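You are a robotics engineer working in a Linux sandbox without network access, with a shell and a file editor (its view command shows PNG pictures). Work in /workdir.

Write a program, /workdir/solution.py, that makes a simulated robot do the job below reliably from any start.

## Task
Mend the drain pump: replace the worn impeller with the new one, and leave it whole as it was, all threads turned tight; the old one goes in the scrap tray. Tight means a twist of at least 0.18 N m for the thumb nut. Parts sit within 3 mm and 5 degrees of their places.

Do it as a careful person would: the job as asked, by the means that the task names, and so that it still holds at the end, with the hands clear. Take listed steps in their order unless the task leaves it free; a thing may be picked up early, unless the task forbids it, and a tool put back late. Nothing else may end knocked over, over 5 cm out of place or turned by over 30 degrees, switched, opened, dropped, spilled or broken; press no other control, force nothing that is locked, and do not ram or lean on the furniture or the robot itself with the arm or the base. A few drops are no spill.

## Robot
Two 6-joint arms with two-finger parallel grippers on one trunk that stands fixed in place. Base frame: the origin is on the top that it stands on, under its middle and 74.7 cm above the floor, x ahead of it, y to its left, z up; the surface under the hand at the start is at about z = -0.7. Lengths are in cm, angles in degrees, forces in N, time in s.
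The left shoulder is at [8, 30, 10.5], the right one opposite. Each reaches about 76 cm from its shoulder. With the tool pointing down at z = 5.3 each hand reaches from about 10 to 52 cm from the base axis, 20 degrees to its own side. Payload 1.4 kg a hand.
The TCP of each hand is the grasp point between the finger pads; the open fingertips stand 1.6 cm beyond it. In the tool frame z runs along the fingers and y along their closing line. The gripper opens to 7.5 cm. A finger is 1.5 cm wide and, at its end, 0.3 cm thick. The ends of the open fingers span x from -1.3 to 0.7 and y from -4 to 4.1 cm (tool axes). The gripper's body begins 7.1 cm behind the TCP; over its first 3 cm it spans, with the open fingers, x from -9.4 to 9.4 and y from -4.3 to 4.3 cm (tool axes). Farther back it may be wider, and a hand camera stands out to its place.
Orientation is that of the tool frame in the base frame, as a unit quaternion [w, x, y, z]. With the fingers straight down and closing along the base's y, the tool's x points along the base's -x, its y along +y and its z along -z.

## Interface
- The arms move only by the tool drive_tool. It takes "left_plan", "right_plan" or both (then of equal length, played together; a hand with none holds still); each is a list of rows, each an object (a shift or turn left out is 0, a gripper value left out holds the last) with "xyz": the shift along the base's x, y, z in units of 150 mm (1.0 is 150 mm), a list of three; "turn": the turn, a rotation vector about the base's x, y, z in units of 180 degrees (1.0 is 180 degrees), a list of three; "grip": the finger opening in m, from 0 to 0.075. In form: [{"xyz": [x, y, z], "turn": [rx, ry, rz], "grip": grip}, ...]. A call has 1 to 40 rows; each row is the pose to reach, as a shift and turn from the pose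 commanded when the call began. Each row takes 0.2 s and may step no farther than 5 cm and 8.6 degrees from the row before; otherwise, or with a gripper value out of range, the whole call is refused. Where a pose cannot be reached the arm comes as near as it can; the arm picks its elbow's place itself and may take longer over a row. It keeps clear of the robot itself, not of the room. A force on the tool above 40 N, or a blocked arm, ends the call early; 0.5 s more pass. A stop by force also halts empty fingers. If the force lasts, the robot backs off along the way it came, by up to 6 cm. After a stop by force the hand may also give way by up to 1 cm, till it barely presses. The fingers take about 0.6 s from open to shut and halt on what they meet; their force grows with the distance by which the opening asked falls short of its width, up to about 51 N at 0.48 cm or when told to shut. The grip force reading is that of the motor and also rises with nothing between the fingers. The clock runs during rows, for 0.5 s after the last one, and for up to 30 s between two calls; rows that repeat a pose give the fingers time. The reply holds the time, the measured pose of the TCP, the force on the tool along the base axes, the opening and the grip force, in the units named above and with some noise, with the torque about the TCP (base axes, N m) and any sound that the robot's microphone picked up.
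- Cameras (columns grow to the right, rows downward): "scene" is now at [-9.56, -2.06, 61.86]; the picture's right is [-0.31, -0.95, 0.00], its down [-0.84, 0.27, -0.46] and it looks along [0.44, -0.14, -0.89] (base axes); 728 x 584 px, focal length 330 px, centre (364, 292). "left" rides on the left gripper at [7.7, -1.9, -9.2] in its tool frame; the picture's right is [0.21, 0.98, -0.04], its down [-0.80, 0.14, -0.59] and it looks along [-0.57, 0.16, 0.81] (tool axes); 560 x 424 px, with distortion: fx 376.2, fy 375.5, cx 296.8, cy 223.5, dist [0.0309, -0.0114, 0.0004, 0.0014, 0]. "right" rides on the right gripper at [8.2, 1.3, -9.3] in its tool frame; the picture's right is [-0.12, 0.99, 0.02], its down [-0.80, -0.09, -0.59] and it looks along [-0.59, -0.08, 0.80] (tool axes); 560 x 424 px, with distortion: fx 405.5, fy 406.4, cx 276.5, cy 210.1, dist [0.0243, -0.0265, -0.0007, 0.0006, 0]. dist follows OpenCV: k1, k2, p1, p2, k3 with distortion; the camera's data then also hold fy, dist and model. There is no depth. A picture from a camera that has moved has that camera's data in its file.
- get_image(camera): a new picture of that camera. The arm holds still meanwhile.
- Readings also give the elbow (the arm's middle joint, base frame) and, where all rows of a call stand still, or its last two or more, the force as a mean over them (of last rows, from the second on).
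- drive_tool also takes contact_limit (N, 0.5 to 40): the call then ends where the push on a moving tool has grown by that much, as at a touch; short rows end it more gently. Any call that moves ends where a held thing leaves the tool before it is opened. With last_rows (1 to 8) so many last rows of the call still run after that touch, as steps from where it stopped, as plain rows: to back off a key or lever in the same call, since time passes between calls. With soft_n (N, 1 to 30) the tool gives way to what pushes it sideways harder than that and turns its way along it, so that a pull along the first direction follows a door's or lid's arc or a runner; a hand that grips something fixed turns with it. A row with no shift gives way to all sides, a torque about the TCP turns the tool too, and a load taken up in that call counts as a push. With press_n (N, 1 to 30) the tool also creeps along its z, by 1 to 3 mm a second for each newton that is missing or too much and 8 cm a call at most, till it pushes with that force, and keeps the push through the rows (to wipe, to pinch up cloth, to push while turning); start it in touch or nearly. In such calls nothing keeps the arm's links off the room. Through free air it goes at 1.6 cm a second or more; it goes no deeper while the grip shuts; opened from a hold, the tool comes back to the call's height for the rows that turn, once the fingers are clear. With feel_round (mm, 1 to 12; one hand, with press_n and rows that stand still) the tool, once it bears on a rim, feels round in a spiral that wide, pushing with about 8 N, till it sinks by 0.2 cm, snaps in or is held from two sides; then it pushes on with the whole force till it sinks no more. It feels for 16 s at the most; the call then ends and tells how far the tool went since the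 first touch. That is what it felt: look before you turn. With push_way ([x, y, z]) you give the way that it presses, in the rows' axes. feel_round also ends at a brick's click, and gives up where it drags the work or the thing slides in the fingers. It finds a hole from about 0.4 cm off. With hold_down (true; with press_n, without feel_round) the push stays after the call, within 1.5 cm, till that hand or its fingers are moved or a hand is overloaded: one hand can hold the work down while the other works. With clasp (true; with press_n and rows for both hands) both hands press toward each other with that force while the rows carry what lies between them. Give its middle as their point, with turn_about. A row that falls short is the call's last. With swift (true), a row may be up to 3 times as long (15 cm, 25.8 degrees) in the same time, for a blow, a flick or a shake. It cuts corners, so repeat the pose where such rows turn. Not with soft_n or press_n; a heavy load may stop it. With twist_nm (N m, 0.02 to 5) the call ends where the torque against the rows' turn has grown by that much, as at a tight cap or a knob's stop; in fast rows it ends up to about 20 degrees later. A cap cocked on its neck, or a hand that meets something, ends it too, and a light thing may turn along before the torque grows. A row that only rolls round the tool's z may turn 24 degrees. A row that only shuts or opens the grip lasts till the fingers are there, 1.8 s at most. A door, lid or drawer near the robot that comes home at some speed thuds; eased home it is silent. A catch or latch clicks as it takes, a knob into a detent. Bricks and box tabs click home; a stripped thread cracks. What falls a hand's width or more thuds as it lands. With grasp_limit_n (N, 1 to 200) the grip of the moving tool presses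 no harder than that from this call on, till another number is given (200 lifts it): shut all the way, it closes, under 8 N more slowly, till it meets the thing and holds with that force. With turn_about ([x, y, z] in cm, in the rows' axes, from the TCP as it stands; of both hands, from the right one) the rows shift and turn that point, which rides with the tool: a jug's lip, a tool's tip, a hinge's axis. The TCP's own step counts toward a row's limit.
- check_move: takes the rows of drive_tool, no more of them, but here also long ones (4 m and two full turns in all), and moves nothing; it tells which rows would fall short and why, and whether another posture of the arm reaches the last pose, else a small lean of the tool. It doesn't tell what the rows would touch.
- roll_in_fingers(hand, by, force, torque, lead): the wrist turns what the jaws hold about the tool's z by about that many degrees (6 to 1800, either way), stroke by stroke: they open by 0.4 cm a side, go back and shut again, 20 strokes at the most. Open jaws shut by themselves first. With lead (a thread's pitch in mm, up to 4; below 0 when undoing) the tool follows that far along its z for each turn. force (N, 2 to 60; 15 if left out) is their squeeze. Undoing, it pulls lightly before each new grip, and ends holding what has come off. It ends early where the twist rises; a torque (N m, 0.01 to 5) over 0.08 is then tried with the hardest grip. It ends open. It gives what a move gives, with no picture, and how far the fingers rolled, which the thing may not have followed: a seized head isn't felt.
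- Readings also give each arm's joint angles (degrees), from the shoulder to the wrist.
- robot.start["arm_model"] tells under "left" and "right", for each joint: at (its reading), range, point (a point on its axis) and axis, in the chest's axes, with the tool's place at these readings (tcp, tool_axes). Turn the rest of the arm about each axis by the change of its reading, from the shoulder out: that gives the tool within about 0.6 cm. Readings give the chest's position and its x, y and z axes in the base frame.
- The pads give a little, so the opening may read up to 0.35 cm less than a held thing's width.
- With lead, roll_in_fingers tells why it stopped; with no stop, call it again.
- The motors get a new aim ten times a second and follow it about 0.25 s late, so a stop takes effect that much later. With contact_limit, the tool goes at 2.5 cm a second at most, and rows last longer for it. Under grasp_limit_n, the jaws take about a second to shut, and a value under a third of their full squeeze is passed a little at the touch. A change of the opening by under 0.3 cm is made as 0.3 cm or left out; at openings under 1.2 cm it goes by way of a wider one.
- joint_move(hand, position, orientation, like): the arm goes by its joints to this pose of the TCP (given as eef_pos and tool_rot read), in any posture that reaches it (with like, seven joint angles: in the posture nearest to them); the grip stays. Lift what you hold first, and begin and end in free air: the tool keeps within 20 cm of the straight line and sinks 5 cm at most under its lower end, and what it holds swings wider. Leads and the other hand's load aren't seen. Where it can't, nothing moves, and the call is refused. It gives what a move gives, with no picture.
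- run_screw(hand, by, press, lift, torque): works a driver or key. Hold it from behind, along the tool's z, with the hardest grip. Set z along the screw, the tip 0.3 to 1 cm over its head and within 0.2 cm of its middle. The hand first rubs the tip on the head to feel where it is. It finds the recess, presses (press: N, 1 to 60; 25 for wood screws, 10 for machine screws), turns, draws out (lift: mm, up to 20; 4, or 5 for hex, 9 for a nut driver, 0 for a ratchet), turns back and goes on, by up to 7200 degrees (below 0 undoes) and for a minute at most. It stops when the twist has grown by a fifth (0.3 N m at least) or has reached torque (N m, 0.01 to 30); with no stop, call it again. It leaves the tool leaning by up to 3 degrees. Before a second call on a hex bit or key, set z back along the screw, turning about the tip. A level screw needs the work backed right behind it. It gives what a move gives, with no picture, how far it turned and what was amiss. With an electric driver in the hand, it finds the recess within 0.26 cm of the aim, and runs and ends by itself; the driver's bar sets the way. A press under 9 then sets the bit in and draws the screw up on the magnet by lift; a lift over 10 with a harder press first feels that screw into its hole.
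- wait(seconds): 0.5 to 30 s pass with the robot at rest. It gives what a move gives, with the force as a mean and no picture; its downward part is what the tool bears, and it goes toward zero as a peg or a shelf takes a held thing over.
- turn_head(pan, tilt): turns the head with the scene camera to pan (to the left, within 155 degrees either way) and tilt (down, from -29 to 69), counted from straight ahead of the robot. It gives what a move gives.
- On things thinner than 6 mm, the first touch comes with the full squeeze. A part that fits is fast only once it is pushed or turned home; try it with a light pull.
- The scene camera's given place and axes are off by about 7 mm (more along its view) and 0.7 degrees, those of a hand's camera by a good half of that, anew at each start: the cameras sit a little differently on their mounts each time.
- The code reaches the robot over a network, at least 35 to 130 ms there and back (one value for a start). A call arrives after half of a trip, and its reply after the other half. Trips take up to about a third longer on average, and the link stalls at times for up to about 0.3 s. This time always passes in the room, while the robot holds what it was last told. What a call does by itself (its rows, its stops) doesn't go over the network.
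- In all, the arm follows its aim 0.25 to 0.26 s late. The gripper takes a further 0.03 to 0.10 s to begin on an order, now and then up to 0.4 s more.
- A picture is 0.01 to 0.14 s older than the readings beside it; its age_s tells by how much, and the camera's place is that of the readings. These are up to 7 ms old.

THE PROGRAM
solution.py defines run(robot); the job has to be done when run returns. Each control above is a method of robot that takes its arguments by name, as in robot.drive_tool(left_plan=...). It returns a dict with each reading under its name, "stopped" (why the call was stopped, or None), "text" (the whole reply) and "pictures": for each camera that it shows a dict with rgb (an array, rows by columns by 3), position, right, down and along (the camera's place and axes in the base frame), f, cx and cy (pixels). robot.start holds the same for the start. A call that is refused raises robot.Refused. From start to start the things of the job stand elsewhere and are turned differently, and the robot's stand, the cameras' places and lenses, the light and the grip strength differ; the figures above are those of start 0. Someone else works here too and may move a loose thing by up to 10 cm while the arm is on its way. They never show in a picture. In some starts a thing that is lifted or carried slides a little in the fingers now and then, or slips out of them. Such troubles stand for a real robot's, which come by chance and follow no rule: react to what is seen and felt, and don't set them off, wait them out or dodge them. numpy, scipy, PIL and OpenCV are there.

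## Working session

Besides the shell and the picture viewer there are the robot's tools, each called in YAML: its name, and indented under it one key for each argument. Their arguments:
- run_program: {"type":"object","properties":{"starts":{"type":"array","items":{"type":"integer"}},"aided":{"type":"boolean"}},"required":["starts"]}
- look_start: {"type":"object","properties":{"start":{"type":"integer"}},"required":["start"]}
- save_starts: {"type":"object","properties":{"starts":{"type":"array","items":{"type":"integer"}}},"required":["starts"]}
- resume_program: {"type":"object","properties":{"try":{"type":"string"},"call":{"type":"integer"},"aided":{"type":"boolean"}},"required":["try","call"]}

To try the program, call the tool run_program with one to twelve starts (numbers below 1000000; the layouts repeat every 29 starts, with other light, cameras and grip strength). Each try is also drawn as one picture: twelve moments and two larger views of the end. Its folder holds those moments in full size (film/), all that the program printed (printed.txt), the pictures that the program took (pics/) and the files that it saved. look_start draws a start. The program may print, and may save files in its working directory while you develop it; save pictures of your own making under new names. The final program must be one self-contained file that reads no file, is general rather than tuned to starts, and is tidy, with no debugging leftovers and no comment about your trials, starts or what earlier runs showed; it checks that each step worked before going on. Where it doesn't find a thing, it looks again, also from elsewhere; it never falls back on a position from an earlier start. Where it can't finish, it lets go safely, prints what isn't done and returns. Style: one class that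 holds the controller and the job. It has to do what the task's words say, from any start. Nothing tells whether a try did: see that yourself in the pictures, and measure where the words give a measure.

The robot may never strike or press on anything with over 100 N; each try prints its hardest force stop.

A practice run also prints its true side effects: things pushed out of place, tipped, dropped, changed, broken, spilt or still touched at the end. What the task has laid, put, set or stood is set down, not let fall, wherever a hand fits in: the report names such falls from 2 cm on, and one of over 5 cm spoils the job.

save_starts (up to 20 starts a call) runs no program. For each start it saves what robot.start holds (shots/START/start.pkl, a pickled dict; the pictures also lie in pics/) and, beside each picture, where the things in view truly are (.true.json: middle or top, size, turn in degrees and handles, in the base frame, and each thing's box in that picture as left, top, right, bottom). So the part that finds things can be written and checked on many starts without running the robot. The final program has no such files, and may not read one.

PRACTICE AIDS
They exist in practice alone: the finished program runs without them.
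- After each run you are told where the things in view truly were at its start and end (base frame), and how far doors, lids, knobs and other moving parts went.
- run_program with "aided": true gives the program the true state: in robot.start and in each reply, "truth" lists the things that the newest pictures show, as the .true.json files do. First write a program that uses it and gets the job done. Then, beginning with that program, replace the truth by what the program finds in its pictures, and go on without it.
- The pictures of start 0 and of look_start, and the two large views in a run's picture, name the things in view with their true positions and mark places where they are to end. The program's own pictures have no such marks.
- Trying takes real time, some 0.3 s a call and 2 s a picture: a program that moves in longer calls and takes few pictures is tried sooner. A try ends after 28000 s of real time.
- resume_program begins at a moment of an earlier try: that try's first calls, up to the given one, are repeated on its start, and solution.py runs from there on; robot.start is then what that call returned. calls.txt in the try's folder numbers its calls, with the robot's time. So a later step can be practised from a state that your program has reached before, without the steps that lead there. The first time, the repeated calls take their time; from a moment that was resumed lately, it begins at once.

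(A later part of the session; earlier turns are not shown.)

```bash
cd /workdir && wc -l src/*.py && cat build.sh && cat src/a_geo.py
```

```text
  361 src/a_geo.py
  212 src/b_vis.py
 1105 src/c_job.py
 1678 total
#!/bin/bash
cd /workdir
if [ "$1" = final ]; then cat src/*.py | grep -v '#D$' > solution.py; else cat src/*.py dev/hooks.py $1 > solution.py; fi
python -m py_compile solution.py && wc -l solution.py
"""Mend the drain pump: take it apart, scrap the worn impeller, build it up with the new one.

Lengths are in cm, angles in radians, and poses are 4 x 4 matrices in the base frame.
The head camera gives the rough lie of things. The hand camera is calibrated on the
outline of the fingers and the arm on the pump; every part is then placed by fitting
the edges of a simple model of it to the hand camera's pictures.
"""
from itertools import combinations, product
from types import SimpleNamespace as Record

import cv2
import numpy as np
from numpy.linalg import inv, norm
from scipy.optimize import least_squares
from scipy.spatial.transform import Rotation

DEG = np.pi / 180
X, Y, Z = np.eye(3)
SAME = np.eye(4)
DOWN = np.diag([-1.0, 1, -1, 1])
HALF_TURN = np.diag([-1.0, -1, 1, 1])


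# ---------------------------------------------------------------- poses

def shift(vector):
    """Translation; like the other pose helpers it also takes a stack of arguments."""
    pose = np.tile(SAME, np.shape(vector)[:-1] + (1, 1))
    pose[..., :3, 3] = vector
    return pose


def turn(vector, about=(0, 0, 0)):
    """Rotation by a rotation vector about a point."""
    pose = shift(np.zeros(np.shape(vector)))
    matrix = Rotation.from_rotvec(np.array(vector, float).reshape(-1, 3)).as_matrix()
    pose[..., :3, :3] = matrix.reshape(pose[..., :3, :3].shape)
    return shift(about) @ pose @ shift(-np.array(about))


def spin(axis, angle):
    return turn(np.multiply.outer(angle, axis))


def up(height):
    return shift(np.multiply.outer(height, Z))


def place(pose):
    return pose[..., :3, 3]


def rotation(pose):
    return Rotation.from_matrix(pose[..., :3, :3]).as_rotvec()


def carry(pose, points):
    return np.asarray(points) @ np.swapaxes(pose[..., :3, :3], -1, -2) + pose[..., None, :3, 3]


def carry_edges(pose, edges):
    return np.c_[carry(pose, edges[:, :3]), edges[:, 3:] @ pose[:3, :3].T]


def tilt(pose):
    """Angle between the z axis of a pose and the vertical."""
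    return np.arccos(np.clip(pose[..., 2, 2], -1, 1))


def heading(pose):
    return np.arctan2(pose[..., 1, 0], pose[..., 0, 0])


def line(start, end, step):
    """Poses from start (left out) to end, at most step apart."""
    way, twist = place(end) - place(start), rotation(end @ inv(start))
    count = int(max(norm(way) / step, norm(twist) / (6 * DEG))) + 1
    share = np.arange(1, count + 1)[:, None] / count
    return shift(share * way) @ turn(share * twist, place(start)) @ start


# ---------------------------------------------------------------- the robot's build

BASES = {"left": (6, 30, 0), "right": (6, -30, 0)}
JOINT_AXES = (Z, Y, Y, Y, X, Z)
LINKS = np.array([(2, 0, 10.5), (0, 0, 26.4), (24.5, 0, 6), (0, 0, -7.4), (0, 0, 0),
                  (-4.4, 0, -16.63)])
JOINT_RANGES = np.array([(-145, -88, -66, -178, -88, -118), (145, 118, 85, -2, 88, 118)]) * DEG
# What the readings miss, as (usual value, spread): joint angles, shift and turn of the arm's base.
ARM_ERRORS = np.array([(0, 0.5), (1.1, 0.5), (0.4, 0.5), (0, 1.8), (0, 1.8), (0, 2), (0, 0.7), (0, 0.2),
                       (0, 0.15), (0, 0.2), (-1.3, 0.4)]).T * np.repeat((DEG, 1, DEG), (6, 3, 2))
FINGERTIP = 1.5
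OPENING = 1.5
# The outline of a finger as its camera sees it: tool frame, y counted from the pad.
FINGER = np.array([(0.51, 2.34, -4.95), (0.52, 0.77, -1.21), (0.51, 0.29, 1.5), (0.51, 0.01, 1.5),
                   (-0.65, 0.01, 1.5), (-2.4, 0.04, -0.5), (-3.98, 0.16, -2.2), (-5.61, 0.27, -4)])


def link_poses(side, joints):
    """Poses at the shoulder, the elbow, the three wrist joints and the TCP."""
    poses = [shift(BASES[side])]
    for index, (axis, link) in enumerate(zip(JOINT_AXES, LINKS)):
        poses.append(poses[-1] @ spin(axis, joints[..., index]) @ shift(link))
    return poses[1:-1] + [poses[-1] @ DOWN]


def tool_pose(side, joints):
    return link_poses(side, joints)[-1]


def base_error(errors):
    return shift(errors[6:9]) @ turn((*errors[9:11], 0))


def joint_angles(side, pose):
    """Inverse kinematics; a pose that is out of reach gives angles beyond their ranges."""
    wrist = shift(-np.array(BASES[side])) @ pose @ DOWN @ shift(-LINKS[5])
    swing = np.arctan2(wrist[..., 1, 3], wrist[..., 0, 3])
    wrist = spin(Z, -swing) @ wrist
    pitch = np.arctan2(wrist[..., 0, 2], wrist[..., 2, 2])
    out = wrist[..., 0, 3] - LINKS[3, 2] * np.sin(pitch) - LINKS[0, 0]
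    high = wrist[..., 2, 3] - LINKS[3, 2] * np.cos(pitch) - LINKS[0, 2]
    upper, fore = norm(LINKS[1]), norm(LINKS[2])
    bend = np.arccos(np.clip((out ** 2 + high ** 2 - upper ** 2 - fore ** 2) / (2 * upper * fore), -1, 1))
    shoulder = np.arctan2(out, high) - np.arctan2(fore * np.sin(bend), upper + fore * np.cos(bend))
    elbow = bend - np.arctan2(LINKS[2, 0], LINKS[2, 2])
    return np.stack([swing, shoulder, elbow, pitch - shoulder - elbow,
                     -np.arcsin(np.clip(wrist[..., 1, 2], -1, 1)),
                     np.arctan2(wrist[..., 1, 0], wrist[..., 1, 1])], -1)


def joint_path(side, stops):
    """Joint angles through the stops, half a row's step apart, with a rest at each stop."""
    path = [stops[:1]]
    for start, end in zip(stops, stops[1:]):
        poses = tool_pose(side, np.linspace(start, end, 9))
        longest = max(norm(np.diff(place(poses), axis=0), axis=1).max() / 1.9,
                      norm(rotation(poses[1:] @ inv(poses[:-1])), axis=1).max() / (3.9 * DEG))
        if longest > 1e-3:
            path += [np.linspace(start, end, int(8 * longest) + 2)[1:], [end]]
    return np.vstack(path)


def hand_balls(gap):
    """Balls (x, y, z, radius) in the tool frame that fill fingers, wrist and camera."""
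    balls = [(8.8, 1.2, -10.3, 2.6), (8.8, -1.2, -10.3, 2.6), (4, 0, -12, 2),
             (-4.4, 0, -12, 4.2), (-4.4, 0, -16.6, 4.5)]
    balls += [(x, y, -8.4, 2) for x in (-7.8, -4.4, -1) for y in (-2.6, 2.6)]
    for height, sign in product((0.15, 0.8, 1.6, 2.7, 4, 5.5, 7), (1, -1)):
        radius = np.interp(height, (0, 2.7, 6.5), (0.15, 0.39, 1.2))
        far = np.interp(height, (0, 5.5, 7), (-0.65, -5.6, -9))
        balls += [(x, sign * (gap / 2 + radius), FINGERTIP - height, radius)
                  for x in np.linspace(far + radius, 0.51 - radius, 3)]
    return np.array(balls)


def carry_balls(pose, balls):
    centres = carry(pose, balls[:, :3])
    return np.concatenate([centres, np.broadcast_to(balls[:, 3:], centres[..., :1].shape)], -1)


def arm_balls(poses):
    """Balls that fill the upper arm (the first six), the forearm and the wrist."""
    upper = np.array([(0, 0, 0, 4.2)] + [(0, 0, z, 3) for z in (4, 7, 10, 14, 18)])
    fore = np.array([(0, 0, 0, 5.5), (5, 0, 5, 5), (11, 0, 6, 3.8), (17, 0, 6, 3.8), (24.5, 0, 6, 4.8)])
    wrist = np.array([(0, 0, 1, 4.2), (6, 0, 0, 4)])
    return np.concatenate([carry_balls(poses[1] @ shift(-LINKS[1]), upper),
                           carry_balls(poses[2] @ shift(-LINKS[2]), fore),
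                           carry_balls(poses[3], wrist)], -2)


# ---------------------------------------------------------------- the things' build

def box(xs, ys, zs, edges="top bottom side", pose=SAME):
    """A block; edges names those of its edges that show in a picture."""
    low, high = np.sort([xs, ys, zs]).T
    return Record(round=False, pose=pose @ shift((low + high) / 2), edges=edges,
                  half=(high - low) / 2)


def drum(radius, zs, x=0, y=0, edges="top bottom side", pose=SAME):
    return Record(round=True, pose=pose @ shift((x, y, sum(zs) / 2)), edges=edges,
                  half=np.array([radius, radius, (zs[1] - zs[0]) / 2]))


def circle(radius, z, x=0, y=0):
    return drum(radius, (z, z), x, y, "top")


# The pump's frame: origin on the shaft at the top of the plate, x along the clamp bar,
# the outlet toward -y. A part's frame lies in the middle of its foot.
STUD = 5.127
PLATE = 1.8
TRAY_FLOOR = 0.4
SIGNS = (1, -1)
IMPELLER = [drum(2.17, (0.17, 0.37), edges="far top bottom"), drum(0.79, (0, 2.38), edges="top"),
            circle(0.32, 2.38), box((-2.16, 2.16), (-0.11, 0.11), (0.3, 1.57), "top"),
            box((-0.11, 0.11), (-2.16, 2.16), (0.3, 1.57), "top")]
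SHAPES = {
    "base plate": [box((-7.79, 7.79), (-7.19, 7.19), (-PLATE, -0.07), "top"),
                   *(circle(0.39, -0.02, a * 6.91, b * 6.31) for a in SIGNS for b in SIGNS)],
    "pump": [box((-3.03, 3.03), (-2.32, 2.69), (0, 2.55)),
             box((-2.65, 2.65), (2, 5.51), (0, 2.7), "top"),
             drum(3.72, (3.3, 3.92), edges="top"), drum(3.05, (3.9, 4.2), edges="top"),
             drum(0.29, (4.2, 7.24), edges="top side"),
             box((0.44, 3.12), (-5.71, -4.93), (0, 4.3)),
             *(box((x, x + 0.31), (-5.71, -4.93), (4.25, 5.86)) for x in (0.44, 2.81)),
             *(box((a * 3.3, a * 6.02), (-1.02, 1.02), (3.3, 3.7), "top") for a in SIGNS),
             *(drum(0.56, (3.7, 7), a * STUD, edges="side") for a in SIGNS),
             *(drum(0.28, (7, 9.18), a * STUD, edges="top side") for a in SIGNS)],
    "thumb nut": [drum(1.195, (0.56, 1.86)), drum(0.7, (0, 0.6), edges=""), circle(0.32, 1.86)],
    "clamp bar": [box((-6.49, 6.49), (-2.04, 2.04), (0, 0.49)), circle(1.56, 0.49),
                  *(circle(0.36, 0.49, a * STUD) for a in SIGNS),
                  *(box((-3.15, 3.15), (a * 1.82, a * 2.03), (0.4, 1.3), "top") for a in SIGNS)],
    "housing": [drum(3.41, (0, 3.03)), drum(1.49, (3, 6.05), edges="top side"), circle(1.07, 6.05),
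                drum(1, (1, 6.5), 1.78, 1.47, "top side", spin(X, 90 * DEG))],
    "shaft clip": [drum(0.74, (0, 1.24)), circle(0.63, 1.38)],
    "worn impeller": IMPELLER,
    "new impeller": IMPELLER,
    "scrap tray": [box((-6.5, 6.5), (-5, 5), (0, TRAY_FLOOR), ""),
                   *(box((-6.5, 6.5), (a * 4.7, a * 5), (0, 3), "top") for a in SIGNS),
                   *(box((a * 6.2, a * 6.5), (-5, 5), (0, 3), "top") for a in SIGNS)],
    "leaflet": [box((-21, 21), (0, 0.2), (0, 30.6), pose=spin(X, -30 * DEG)),
                box((-21, 21), (-0.7, 18.6), (0, 0.5), "")],
    "trunk": [drum(6, (-1, 2)), drum(4.6, (0, 5)), drum(2.4, (0, 36), pose=spin(Y, -15 * DEG)),
              *(drum(4.2, (0, 9), 6, a * 30) for a in SIGNS)],
    "foot plates": [box((1.6, 10.4), (a * 18.9, a * 41.1), (-1, 0), "top") for a in SIGNS],
}
TABLE = box((-200, 200), (-200, 200), (-50, 0), "")


def sized(name, scale=1.0):
    """The solids of a thing at its size."""
    return [Record(round=solid.round, half=solid.half * scale, edges=solid.edges,
                   pose=shift(place(solid.pose) * (scale - 1)) @ solid.pose)
            for solid in SHAPES[name]]


def lumps(balls):
    """A thing made of a drum round each ball."""
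    return Record(solids=[drum(radius, (z - radius, z + radius), x, y) for x, y, z, radius in balls],
                  pose=SAME, margin=0)


def corners(solid):
    """Points whose hull is the solid, in its thing's frame."""
    angles = np.arange(12) * 30 * DEG
    rim = np.c_[np.cos(angles), np.sin(angles)] if solid.round else list(product(SIGNS, SIGNS))
    return carry(solid.pose, np.array([(x, y, z) for x, y in rim for z in SIGNS]) * solid.half)


def clearance(balls, things):
    """The least distance of each set of balls from the things; below 0 where they overlap."""
    least = np.full(balls.shape[:-2], np.inf)
    centres = balls[..., :3].reshape(-1, 3)
    for thing in things:
        for solid in thing.solids:
            x, y, z = np.abs(carry(inv(thing.pose @ solid.pose), centres)).T
            if solid.round:
                beyond = np.array([np.hypot(x, y) - solid.half[0], z - solid.half[2]])
            else:
                beyond = np.array([x, y, z]) - solid.half[:, None]
            distance = norm(np.maximum(beyond, 0), axis=0) + np.minimum(beyond.max(0), 0)
            distance = distance.reshape(balls.shape[:-1]) - balls[..., 3] - thing.margin
            least = np.minimum(least, distance.min(-1))
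    return least


def hidden(points, eye, things):
    """Which points lie behind one of the things, seen from eye."""
    behind = np.zeros(len(points), bool)
    for thing in things:
        for solid in thing.solids:
            half = solid.half - 0.03
            if half[2] < 0:
                continue
            frame = inv(thing.pose @ solid.pose)
            start = carry(frame, points)
            way = carry(frame, [eye]) - start + 1e-9
            near, far = np.sort([(-half - start) / way, (half - start) / way], axis=0)
            if solid.round:
                a, b = (way[:, :2] ** 2).sum(1), (start * way)[:, :2].sum(1)
                c = (start[:, :2] ** 2).sum(1) - half[0] ** 2
                root = np.sqrt(np.maximum(b * b - a * c, 0))
                near[:, :2], far[:, :2] = ((-b - root) / a)[:, None], ((root - b) / a)[:, None]
            behind |= np.maximum(near.max(1), 0) < np.minimum(far.min(1), 1)
    return behind


def edge_points(solid, eye, step):
    """Rows (point, direction) along a solid's edges as seen from eye, in its own frame."""
    a, b, c = solid.half
    levels = [z for name, z in (("top", c), ("bottom", -c)) if name in solid.edges]
    rows, straight = [np.zeros((0, 6))], []
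    if solid.round:
        angle = np.linspace(0, 2 * np.pi, max(8, int(6.3 * a / step)), endpoint=False)
        cos, sin, flat = np.cos(angle), np.sin(angle), 0 * angle
        rows += [np.c_[a * cos, a * sin, flat + z, -sin, cos, flat] for z in levels]
        if "far top" in solid.edges:
            rows[1] = rows[1][cos * eye[0] + sin * eye[1] < a]
        graze = np.arctan2(eye[1], eye[0]) + np.arccos(a / max(a, norm(eye[:2]))) * np.array(SIGNS)
        posts = list(zip(a * np.cos(graze), a * np.sin(graze)))
    else:
        posts = [(a, b), (-a, b), (-a, -b), (a, -b)]
        straight += [((*posts[k - 1], z), (*posts[k], z)) for k in range(4) for z in levels]
    if "side" in solid.edges:
        straight += [((*post, -c), (*post, c)) for post in posts]
    return np.vstack(rows + [along(*ends, step) for ends in straight])


def part_balls(part):
    """Small balls along the edges of a part, in its own frame."""
    points = np.vstack([carry(solid.pose, edge_points(solid, X, 1.2)[:, :3]) for solid in part.solids])
    return np.c_[points, np.full(len(points), 0.05)]


def inner_points(part, random):
    """Points spread through a part, most of them near its surface, in its own frame."""
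    points = []
    for solid in part.solids:
        unit = np.cbrt(random.uniform(-1, 1, (int(12 * np.prod(solid.half) ** 0.4 + 0.99), 3)))
        if solid.round:
            unit[:, :2] /= np.maximum(norm(unit[:, :2], axis=1, keepdims=True), 1)
        points.append(carry(solid.pose, 0.9 * unit * solid.half))
    return np.vstack(points)


def along(start, end, step):
    """Rows (point, direction) on a straight edge."""
    way = np.subtract(end, start)
    count = max(1, int(norm(way) / step))
    share = (np.arange(count)[:, None] + 0.7) / (count + 0.4)
    return np.c_[start + share * way, np.tile(way / norm(way), (count, 1))]


def random_grasps(part, random, count=4000):
    """For each way to pinch a solid of the part: its width, tool poses, and how deep they bite."""
    for solid, axis in product(part.solids, (1, 2)):
        span = 2 * solid.half[axis]
        if solid.half.min() < 0.2 or span > 5 or (solid.round and axis == 2):
            continue
        bites, sides, leans = random.uniform(size=(3, count))
        if solid.round:
            extent, sides = Z, spin(Z, 2 * np.pi * sides)
        else:
            extent, sides = 1 - SAME[axis, :3], spin(X, np.pi * (sides.round() + (axis - 1) / 2))
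        spots = shift(random.uniform(-1, 1, (count, 3)) * extent * (solid.half - 0.5))
        yield span, solid.pose @ spots @ sides @ spin(Y, 2 * np.pi * leans) @ up(bites - FINGERTIP), bites


def resting(part, grasp, span):
    """The most upright pose on the floor of its frame that a hand can give a part by a grasp."""
    axis = np.cross(Z, grasp[:3, 2]) + 1e-9
    poses = spin(axis / norm(axis), np.linspace(0, tilt(grasp @ DOWN), 40))
    outline = np.vstack([corners(solid) for solid in part.solids])
    poses = up(-carry(poses, outline)[..., 2].min(1)) @ poses
    balls = carry_balls(poses @ grasp, hand_balls(span + OPENING))
    clear = (balls[..., 2] - 1.3 * balls[..., 3]).min(1) > -0.1
    return poses[np.argmax(clear & (tilt(poses @ grasp @ DOWN) < 80 * DEG))]
```

```bash
cd /workdir && cat src/b_vis.py
```

```text
# ---------------------------------------------------------------- pictures

def camera_pose(picture):
    left, _, right = np.linalg.svd(np.c_[picture["right"], picture["down"], picture["along"]])
    pose = shift(picture["position"])
    pose[:3, :3] = left @ right
    return pose


def make_view(picture, pose):
    """A picture with its camera; mask marks the pixels that the robot covers."""
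    image = cv2.GaussianBlur(np.asarray(picture["rgb"], np.float32), (0, 0), 0.6)
    return Record(image=image, pose=pose, mask=np.zeros(image.shape[:2], np.uint8),
                  focal=np.array([picture["f"], picture.get("fy", picture["f"])], float),
                  centre=np.array([picture["cx"], picture["cy"]], float),
                  lens=np.array(picture.get("dist", np.zeros(5)), float))


def project(view, points):
    local = carry(inv(view.pose), points)
    x, y = np.clip(np.moveaxis(local[..., :2] / np.maximum(local[..., 2:], 0.1), -1, 0), -20, 20)
    k1, k2, p1, p2, _ = view.lens
    square = np.minimum(x * x + y * y, 1.5)
    gain = 1 + k1 * square + k2 * square ** 2 + 2 * (p1 * y + p2 * x)
    return np.stack([x * gain + p2 * square, y * gain + p1 * square], -1) * view.focal + view.centre


def unproject(view, pixel, height):
    """The point at this height that a pixel shows."""
    flat = np.array([[(pixel - view.centre) / view.focal]], float)
    ray = view.pose[:3, :3] @ np.r_[cv2.undistortPoints(flat, np.eye(3), view.lens).ravel(), 1]
    return place(view.pose) + ray * (height - view.pose[2, 3]) / min(ray[2], -0.05)


def pixels_per_cm(view, point):
    return view.focal[0] / max(carry(inv(view.pose), [point])[0, 2], 1)


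def lookup(layer, pixels, outside=0):
    """The values of a picture-sized layer at the pixels."""
    column, row = np.moveaxis(np.rint(pixels).astype(int), -1, 0)
    inside = (column > 2) & (row > 2) & (column < layer.shape[1] - 3) & (row < layer.shape[0] - 3)
    return np.where(inside, layer[row * inside, column * inside], outside)


def support(views, points):
    """How much the clues of each view speak for a thing at the points."""
    return np.array([lookup(view.clues, project(view, points)) for view in views])


def fill_hull(layer, pixels):
    cv2.fillConvexPoly(layer, cv2.convexHull(np.rint(pixels * 8).astype(np.int32)), 1, shift=3)


def grown(layer, pixels):
    return cv2.dilate(layer.astype(np.uint8), np.ones((2 * int(pixels) + 1,) * 2, np.uint8))


def silhouette(view, things):
    layer = np.zeros_like(view.mask)
    for thing in things:
        for solid in thing.solids:
            points = carry(thing.pose, corners(solid))
            depth = carry(inv(view.pose), points)[:, 2:] - 1
            ahead = depth[:, 0] > 0
            share = depth[ahead, None] / (depth[ahead, None] - depth[~ahead])
            cut = points[ahead, None] + share * (points[~ahead] - points[ahead, None])
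            if ahead.any():
                fill_hull(layer, project(view, np.vstack([points[ahead], *cut])))
    return layer


def visible_edges(view, things, others=()):
    """Rows (point, direction) along those edges of the things that the view shows."""
    eye, rows = place(view.pose), []
    step = (6 if len(things) > 1 else 3.5) / pixels_per_cm(view, place(things[0].pose))
    for thing in things:
        for solid in thing.solids:
            frame = thing.pose @ solid.pose
            rows.append(carry_edges(frame, edge_points(solid, carry(inv(frame), [eye])[0], step)))
    rows = np.vstack(rows)
    rows = rows[lookup(view.mask, project(view, rows[:, :3]), 1) == 0]
    return rows[~hidden(rows[:, :3], eye, [*things, *others])]


def nearest_edges(image, pixels, normals, reach, dark_inside):
    """How far along each normal the picture has an edge, and a weight for its strength."""
    steps = np.arange(-int(4 * reach) - 2, int(4 * reach) + 3) / 2
    lines = pixels[:, None] + steps[:, None] * normals[:, None]
    across = (normals[:, ::-1] * (1, -1))[:, None]
    profile = np.mean([cv2.remap(image, np.float32(lines + k * across), None, cv2.INTER_LINEAR,
                                 borderMode=cv2.BORDER_REPLICATE) for k in (-1.2, 0, 1.2)], axis=0)
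    change = profile[:, 2:] - profile[:, :-2]
    slope = norm(change, axis=2)
    before, here, after, steps = slope[:, :-2], slope[:, 1:-1], slope[:, 2:], steps[2:-2]
    peak = (here >= after) & (here > before) & (here > 4)
    if dark_inside:
        behind = np.pad(profile.max(2), ((0, 0), (3, 0)), "edge")[:, :len(steps)]
        peak &= (change.sum(2)[:, 1:-1] > 0) & (behind < 70)
    best = (peak * np.sqrt(here) * np.exp(-0.5 * (steps / reach) ** 2)).argmax(1)
    before, here, after, peak = (v[np.arange(len(best)), best] for v in (before, here, after, peak))
    between = 0.25 * (before - after) / np.minimum(before - 2 * here + after, -1e-6)
    return peak * (steps[best] + between), peak * np.minimum(here / 15, 1)


def edge_misfit(view, edges, frame, state, reach, dark_inside):
    """Rows (slopes by the state, offset, weight) of the model's edges against the picture's."""
    motion = shift(state[:3]) @ turn(state[3:])
    points = carry(motion, edges[:, :3])
    pixels = project(view, carry(frame, points))
    flow = np.stack([project(view, carry(frame, points + 0.01 * axis)) - pixels for axis in (X, Y, Z)], 1)
    tangents = np.einsum("nk,nkp->np", edges[:, 3:] @ motion[:3, :3].T, flow)
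    normals = tangents[:, ::-1] * (-1, 1) / (norm(tangents, axis=1)[:, None] + 1e-12)
    offset, weight = nearest_edges(view.image, pixels, normals, reach, dark_inside)
    pull = np.einsum("nkp,np->nk", flow, normals) / 0.01
    return np.c_[pull, np.cross(points - state[:3], pull), offset, weight]


def align(sights, frame, spread, reach, guess=np.zeros(6), dark_inside=False):
    """The motion that lays model edges on the pictures' edges, and the share that match.

    sights are pairs of a view and the edges that it shows, given in frame; spread is the size
    to be expected of the shift along and the turn about frame's axes; reach is how many
    pixels off the edges may lie at first.
    """
    sights = [(view, edges) for view, edges in sights if len(edges) >= 12]
    if not sights:
        return SAME, 0.0
    state, stiffness = np.array(guess, float), np.diag(1 / np.square(spread))
    for width in [*np.geomspace(reach, 1.5, 2 + int(2.2 * np.log(reach / 1.5))), 1.5]:
        rows = np.vstack([edge_misfit(*sight, frame, state, width, dark_inside) for sight in sights])
        slopes, offset, weight, change = rows[:, :6], rows[:, 6], rows[:, 7], np.zeros(6)
        for tolerance in np.array([0.8, 0.8, 0.4, 0.4, 0.4]) * width:
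            trust = slopes.T * weight / (1 + ((slopes @ change - offset) / tolerance) ** 2)
            trust /= width ** 2
            change = np.linalg.solve(trust @ slopes + stiffness, trust @ offset - stiffness @ state)
        state += change
    match = np.mean(weight * np.exp(-0.5 * (slopes @ change - offset) ** 2))
    return frame @ shift(state[:3]) @ turn(state[3:]) @ inv(frame), match


def finger_edges(gap):
    """Rows (point, direction) along the outline of both fingers, in the tool frame."""
    rows = np.vstack([along(a, b, 0.3 if norm(a - b) > 1 else 0.13)
                      for a, b in zip(FINGER, FINGER[1:])]) + (0, gap / 2, 0, 0, 0, 0)
    return np.vstack([rows, rows * (1, -1, 1, -1, 1, -1)])


def colours(view, wood):
    """Layers that mark each colour, judged against the log colour of the wooden top."""
    red, green, blue = np.moveaxis(np.log(view.image + 8) - wood, -1, 0)
    cool, light = blue - red, (red + green) / 2
    halfway = max(0.11, 0.45 * (wood[0] - wood[2]))
    grey = (cool > halfway) & (view.image[..., 2] < 1.5 * view.image[..., 0])
    return {"blue": (cool > 0.8) & (view.image[..., 2] > 1.5 * view.image[..., 0] + 12),
            "red": green - red < -0.6,
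            "yellow": (blue - green < -0.45) & (light > -0.9),
            "white": grey & (blue > -0.35),
            "grey": grey & (light > -1.5),
            "brown": (light < -0.45) & (green - red < -0.08) & (green - red > -0.6) & (cool < 0.05),
            "wood": (abs(cool) < halfway) & (abs(green - red) < 0.1) & (abs(light) < 0.5)}


def patches(layer):
    """The connected patches of a layer, as (area, centre, layer of the patch)."""
    closed = cv2.morphologyEx(layer.astype(np.uint8), cv2.MORPH_CLOSE, np.ones((3, 3), np.uint8))
    count, labels, stats, centres = cv2.connectedComponentsWithStats(closed)
    for label in sorted(range(1, count), key=lambda k: -stats[k, cv2.CC_STAT_AREA])[:40]:
        yield stats[label, cv2.CC_STAT_AREA], centres[label], labels == label


def find_leaflet(view, height):
    """Pose and size at which the leaflet's border parts paper best from what is behind it."""
    paper = cv2.morphologyEx(np.log(view.image[..., 2] + 8), cv2.MORPH_CLOSE, np.ones((7, 7)))
    paper = np.where(view.mask, np.nan, cv2.GaussianBlur(paper, (0, 0), 1))
    sheet = SHAPES["leaflet"][0]
    rim = np.array([point for k in np.linspace(-0.85, 0.85, 6) for sign in SIGNS
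                    for point in ((k, 0, sign), (sign, 0, k))])

    def contrast(states, width):
        poses = shift(np.c_[states[:, :2], 0 * states[:, 0] + height]) @ spin(Z, states[:, 2])
        poses[:, :3, :3] *= states[:, 3, None, None]
        inner, outer = (lookup(paper, project(view, carry(poses @ sheet.pose, points)), np.nan)
                        for points in (rim * sheet.half + k * np.trunc(rim) for k in (-width, width)))
        return np.nan_to_num(np.clip((inner - outer) / 0.25, -1, 1), nan=0.3).mean(1)

    states = np.array(list(product(range(20, 56, 2), range(-50, 51, 3),
                                   np.arange(-165, -14, 6) * DEG, [1.0])))
    random = np.random.default_rng(0)
    for width in (3, 2.2, 1.6, 1.2, 0.9, 0.7, 0.5, 0.4):
        best = states[np.argsort(-contrast(states, width))[:30]]
        states = np.repeat(best, 60, 0) + random.normal(size=(1800, 4)) * width * (0.4, 0.4, 0.02, 0.015)
    x, y, yaw, scale = np.median(best, axis=0)
    return shift((x, y, height)) @ spin(Z, yaw), scale


def find_rim(view, frame):
    """The extent of the bench along frame's x and y: the strongest straight edges round it."""
    grid = np.stack(np.meshgrid(np.arange(-90, 91), np.arange(-90, 91), 0), -1)[:, :, 0]
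    pixels = project(view, carry(frame, grid))
    tones = np.where(view.mask[..., None], np.nan, np.log(view.image + 8))
    plan = np.stack([lookup(tones[..., channel], pixels, np.nan) for channel in range(3)], -1)

    def edge(lines, span, stretch):
        rows, lines = np.arange(*span) + 90, lines[:, stretch[0] + 90:stretch[1] + 90]
        change = np.nan_to_num(np.clip(lines[rows + 1] - lines[rows - 1], -0.2, 0.2))
        return rows[norm(change.mean(1), axis=1).argmax()] - 90

    ys = [edge(plan, span, (-55, 55)) for span in ((-40, -10), (36, 60))]
    return [edge(plan.swapaxes(0, 1), span, ys) for span in ((-88, -56), (56, 88))], ys
```

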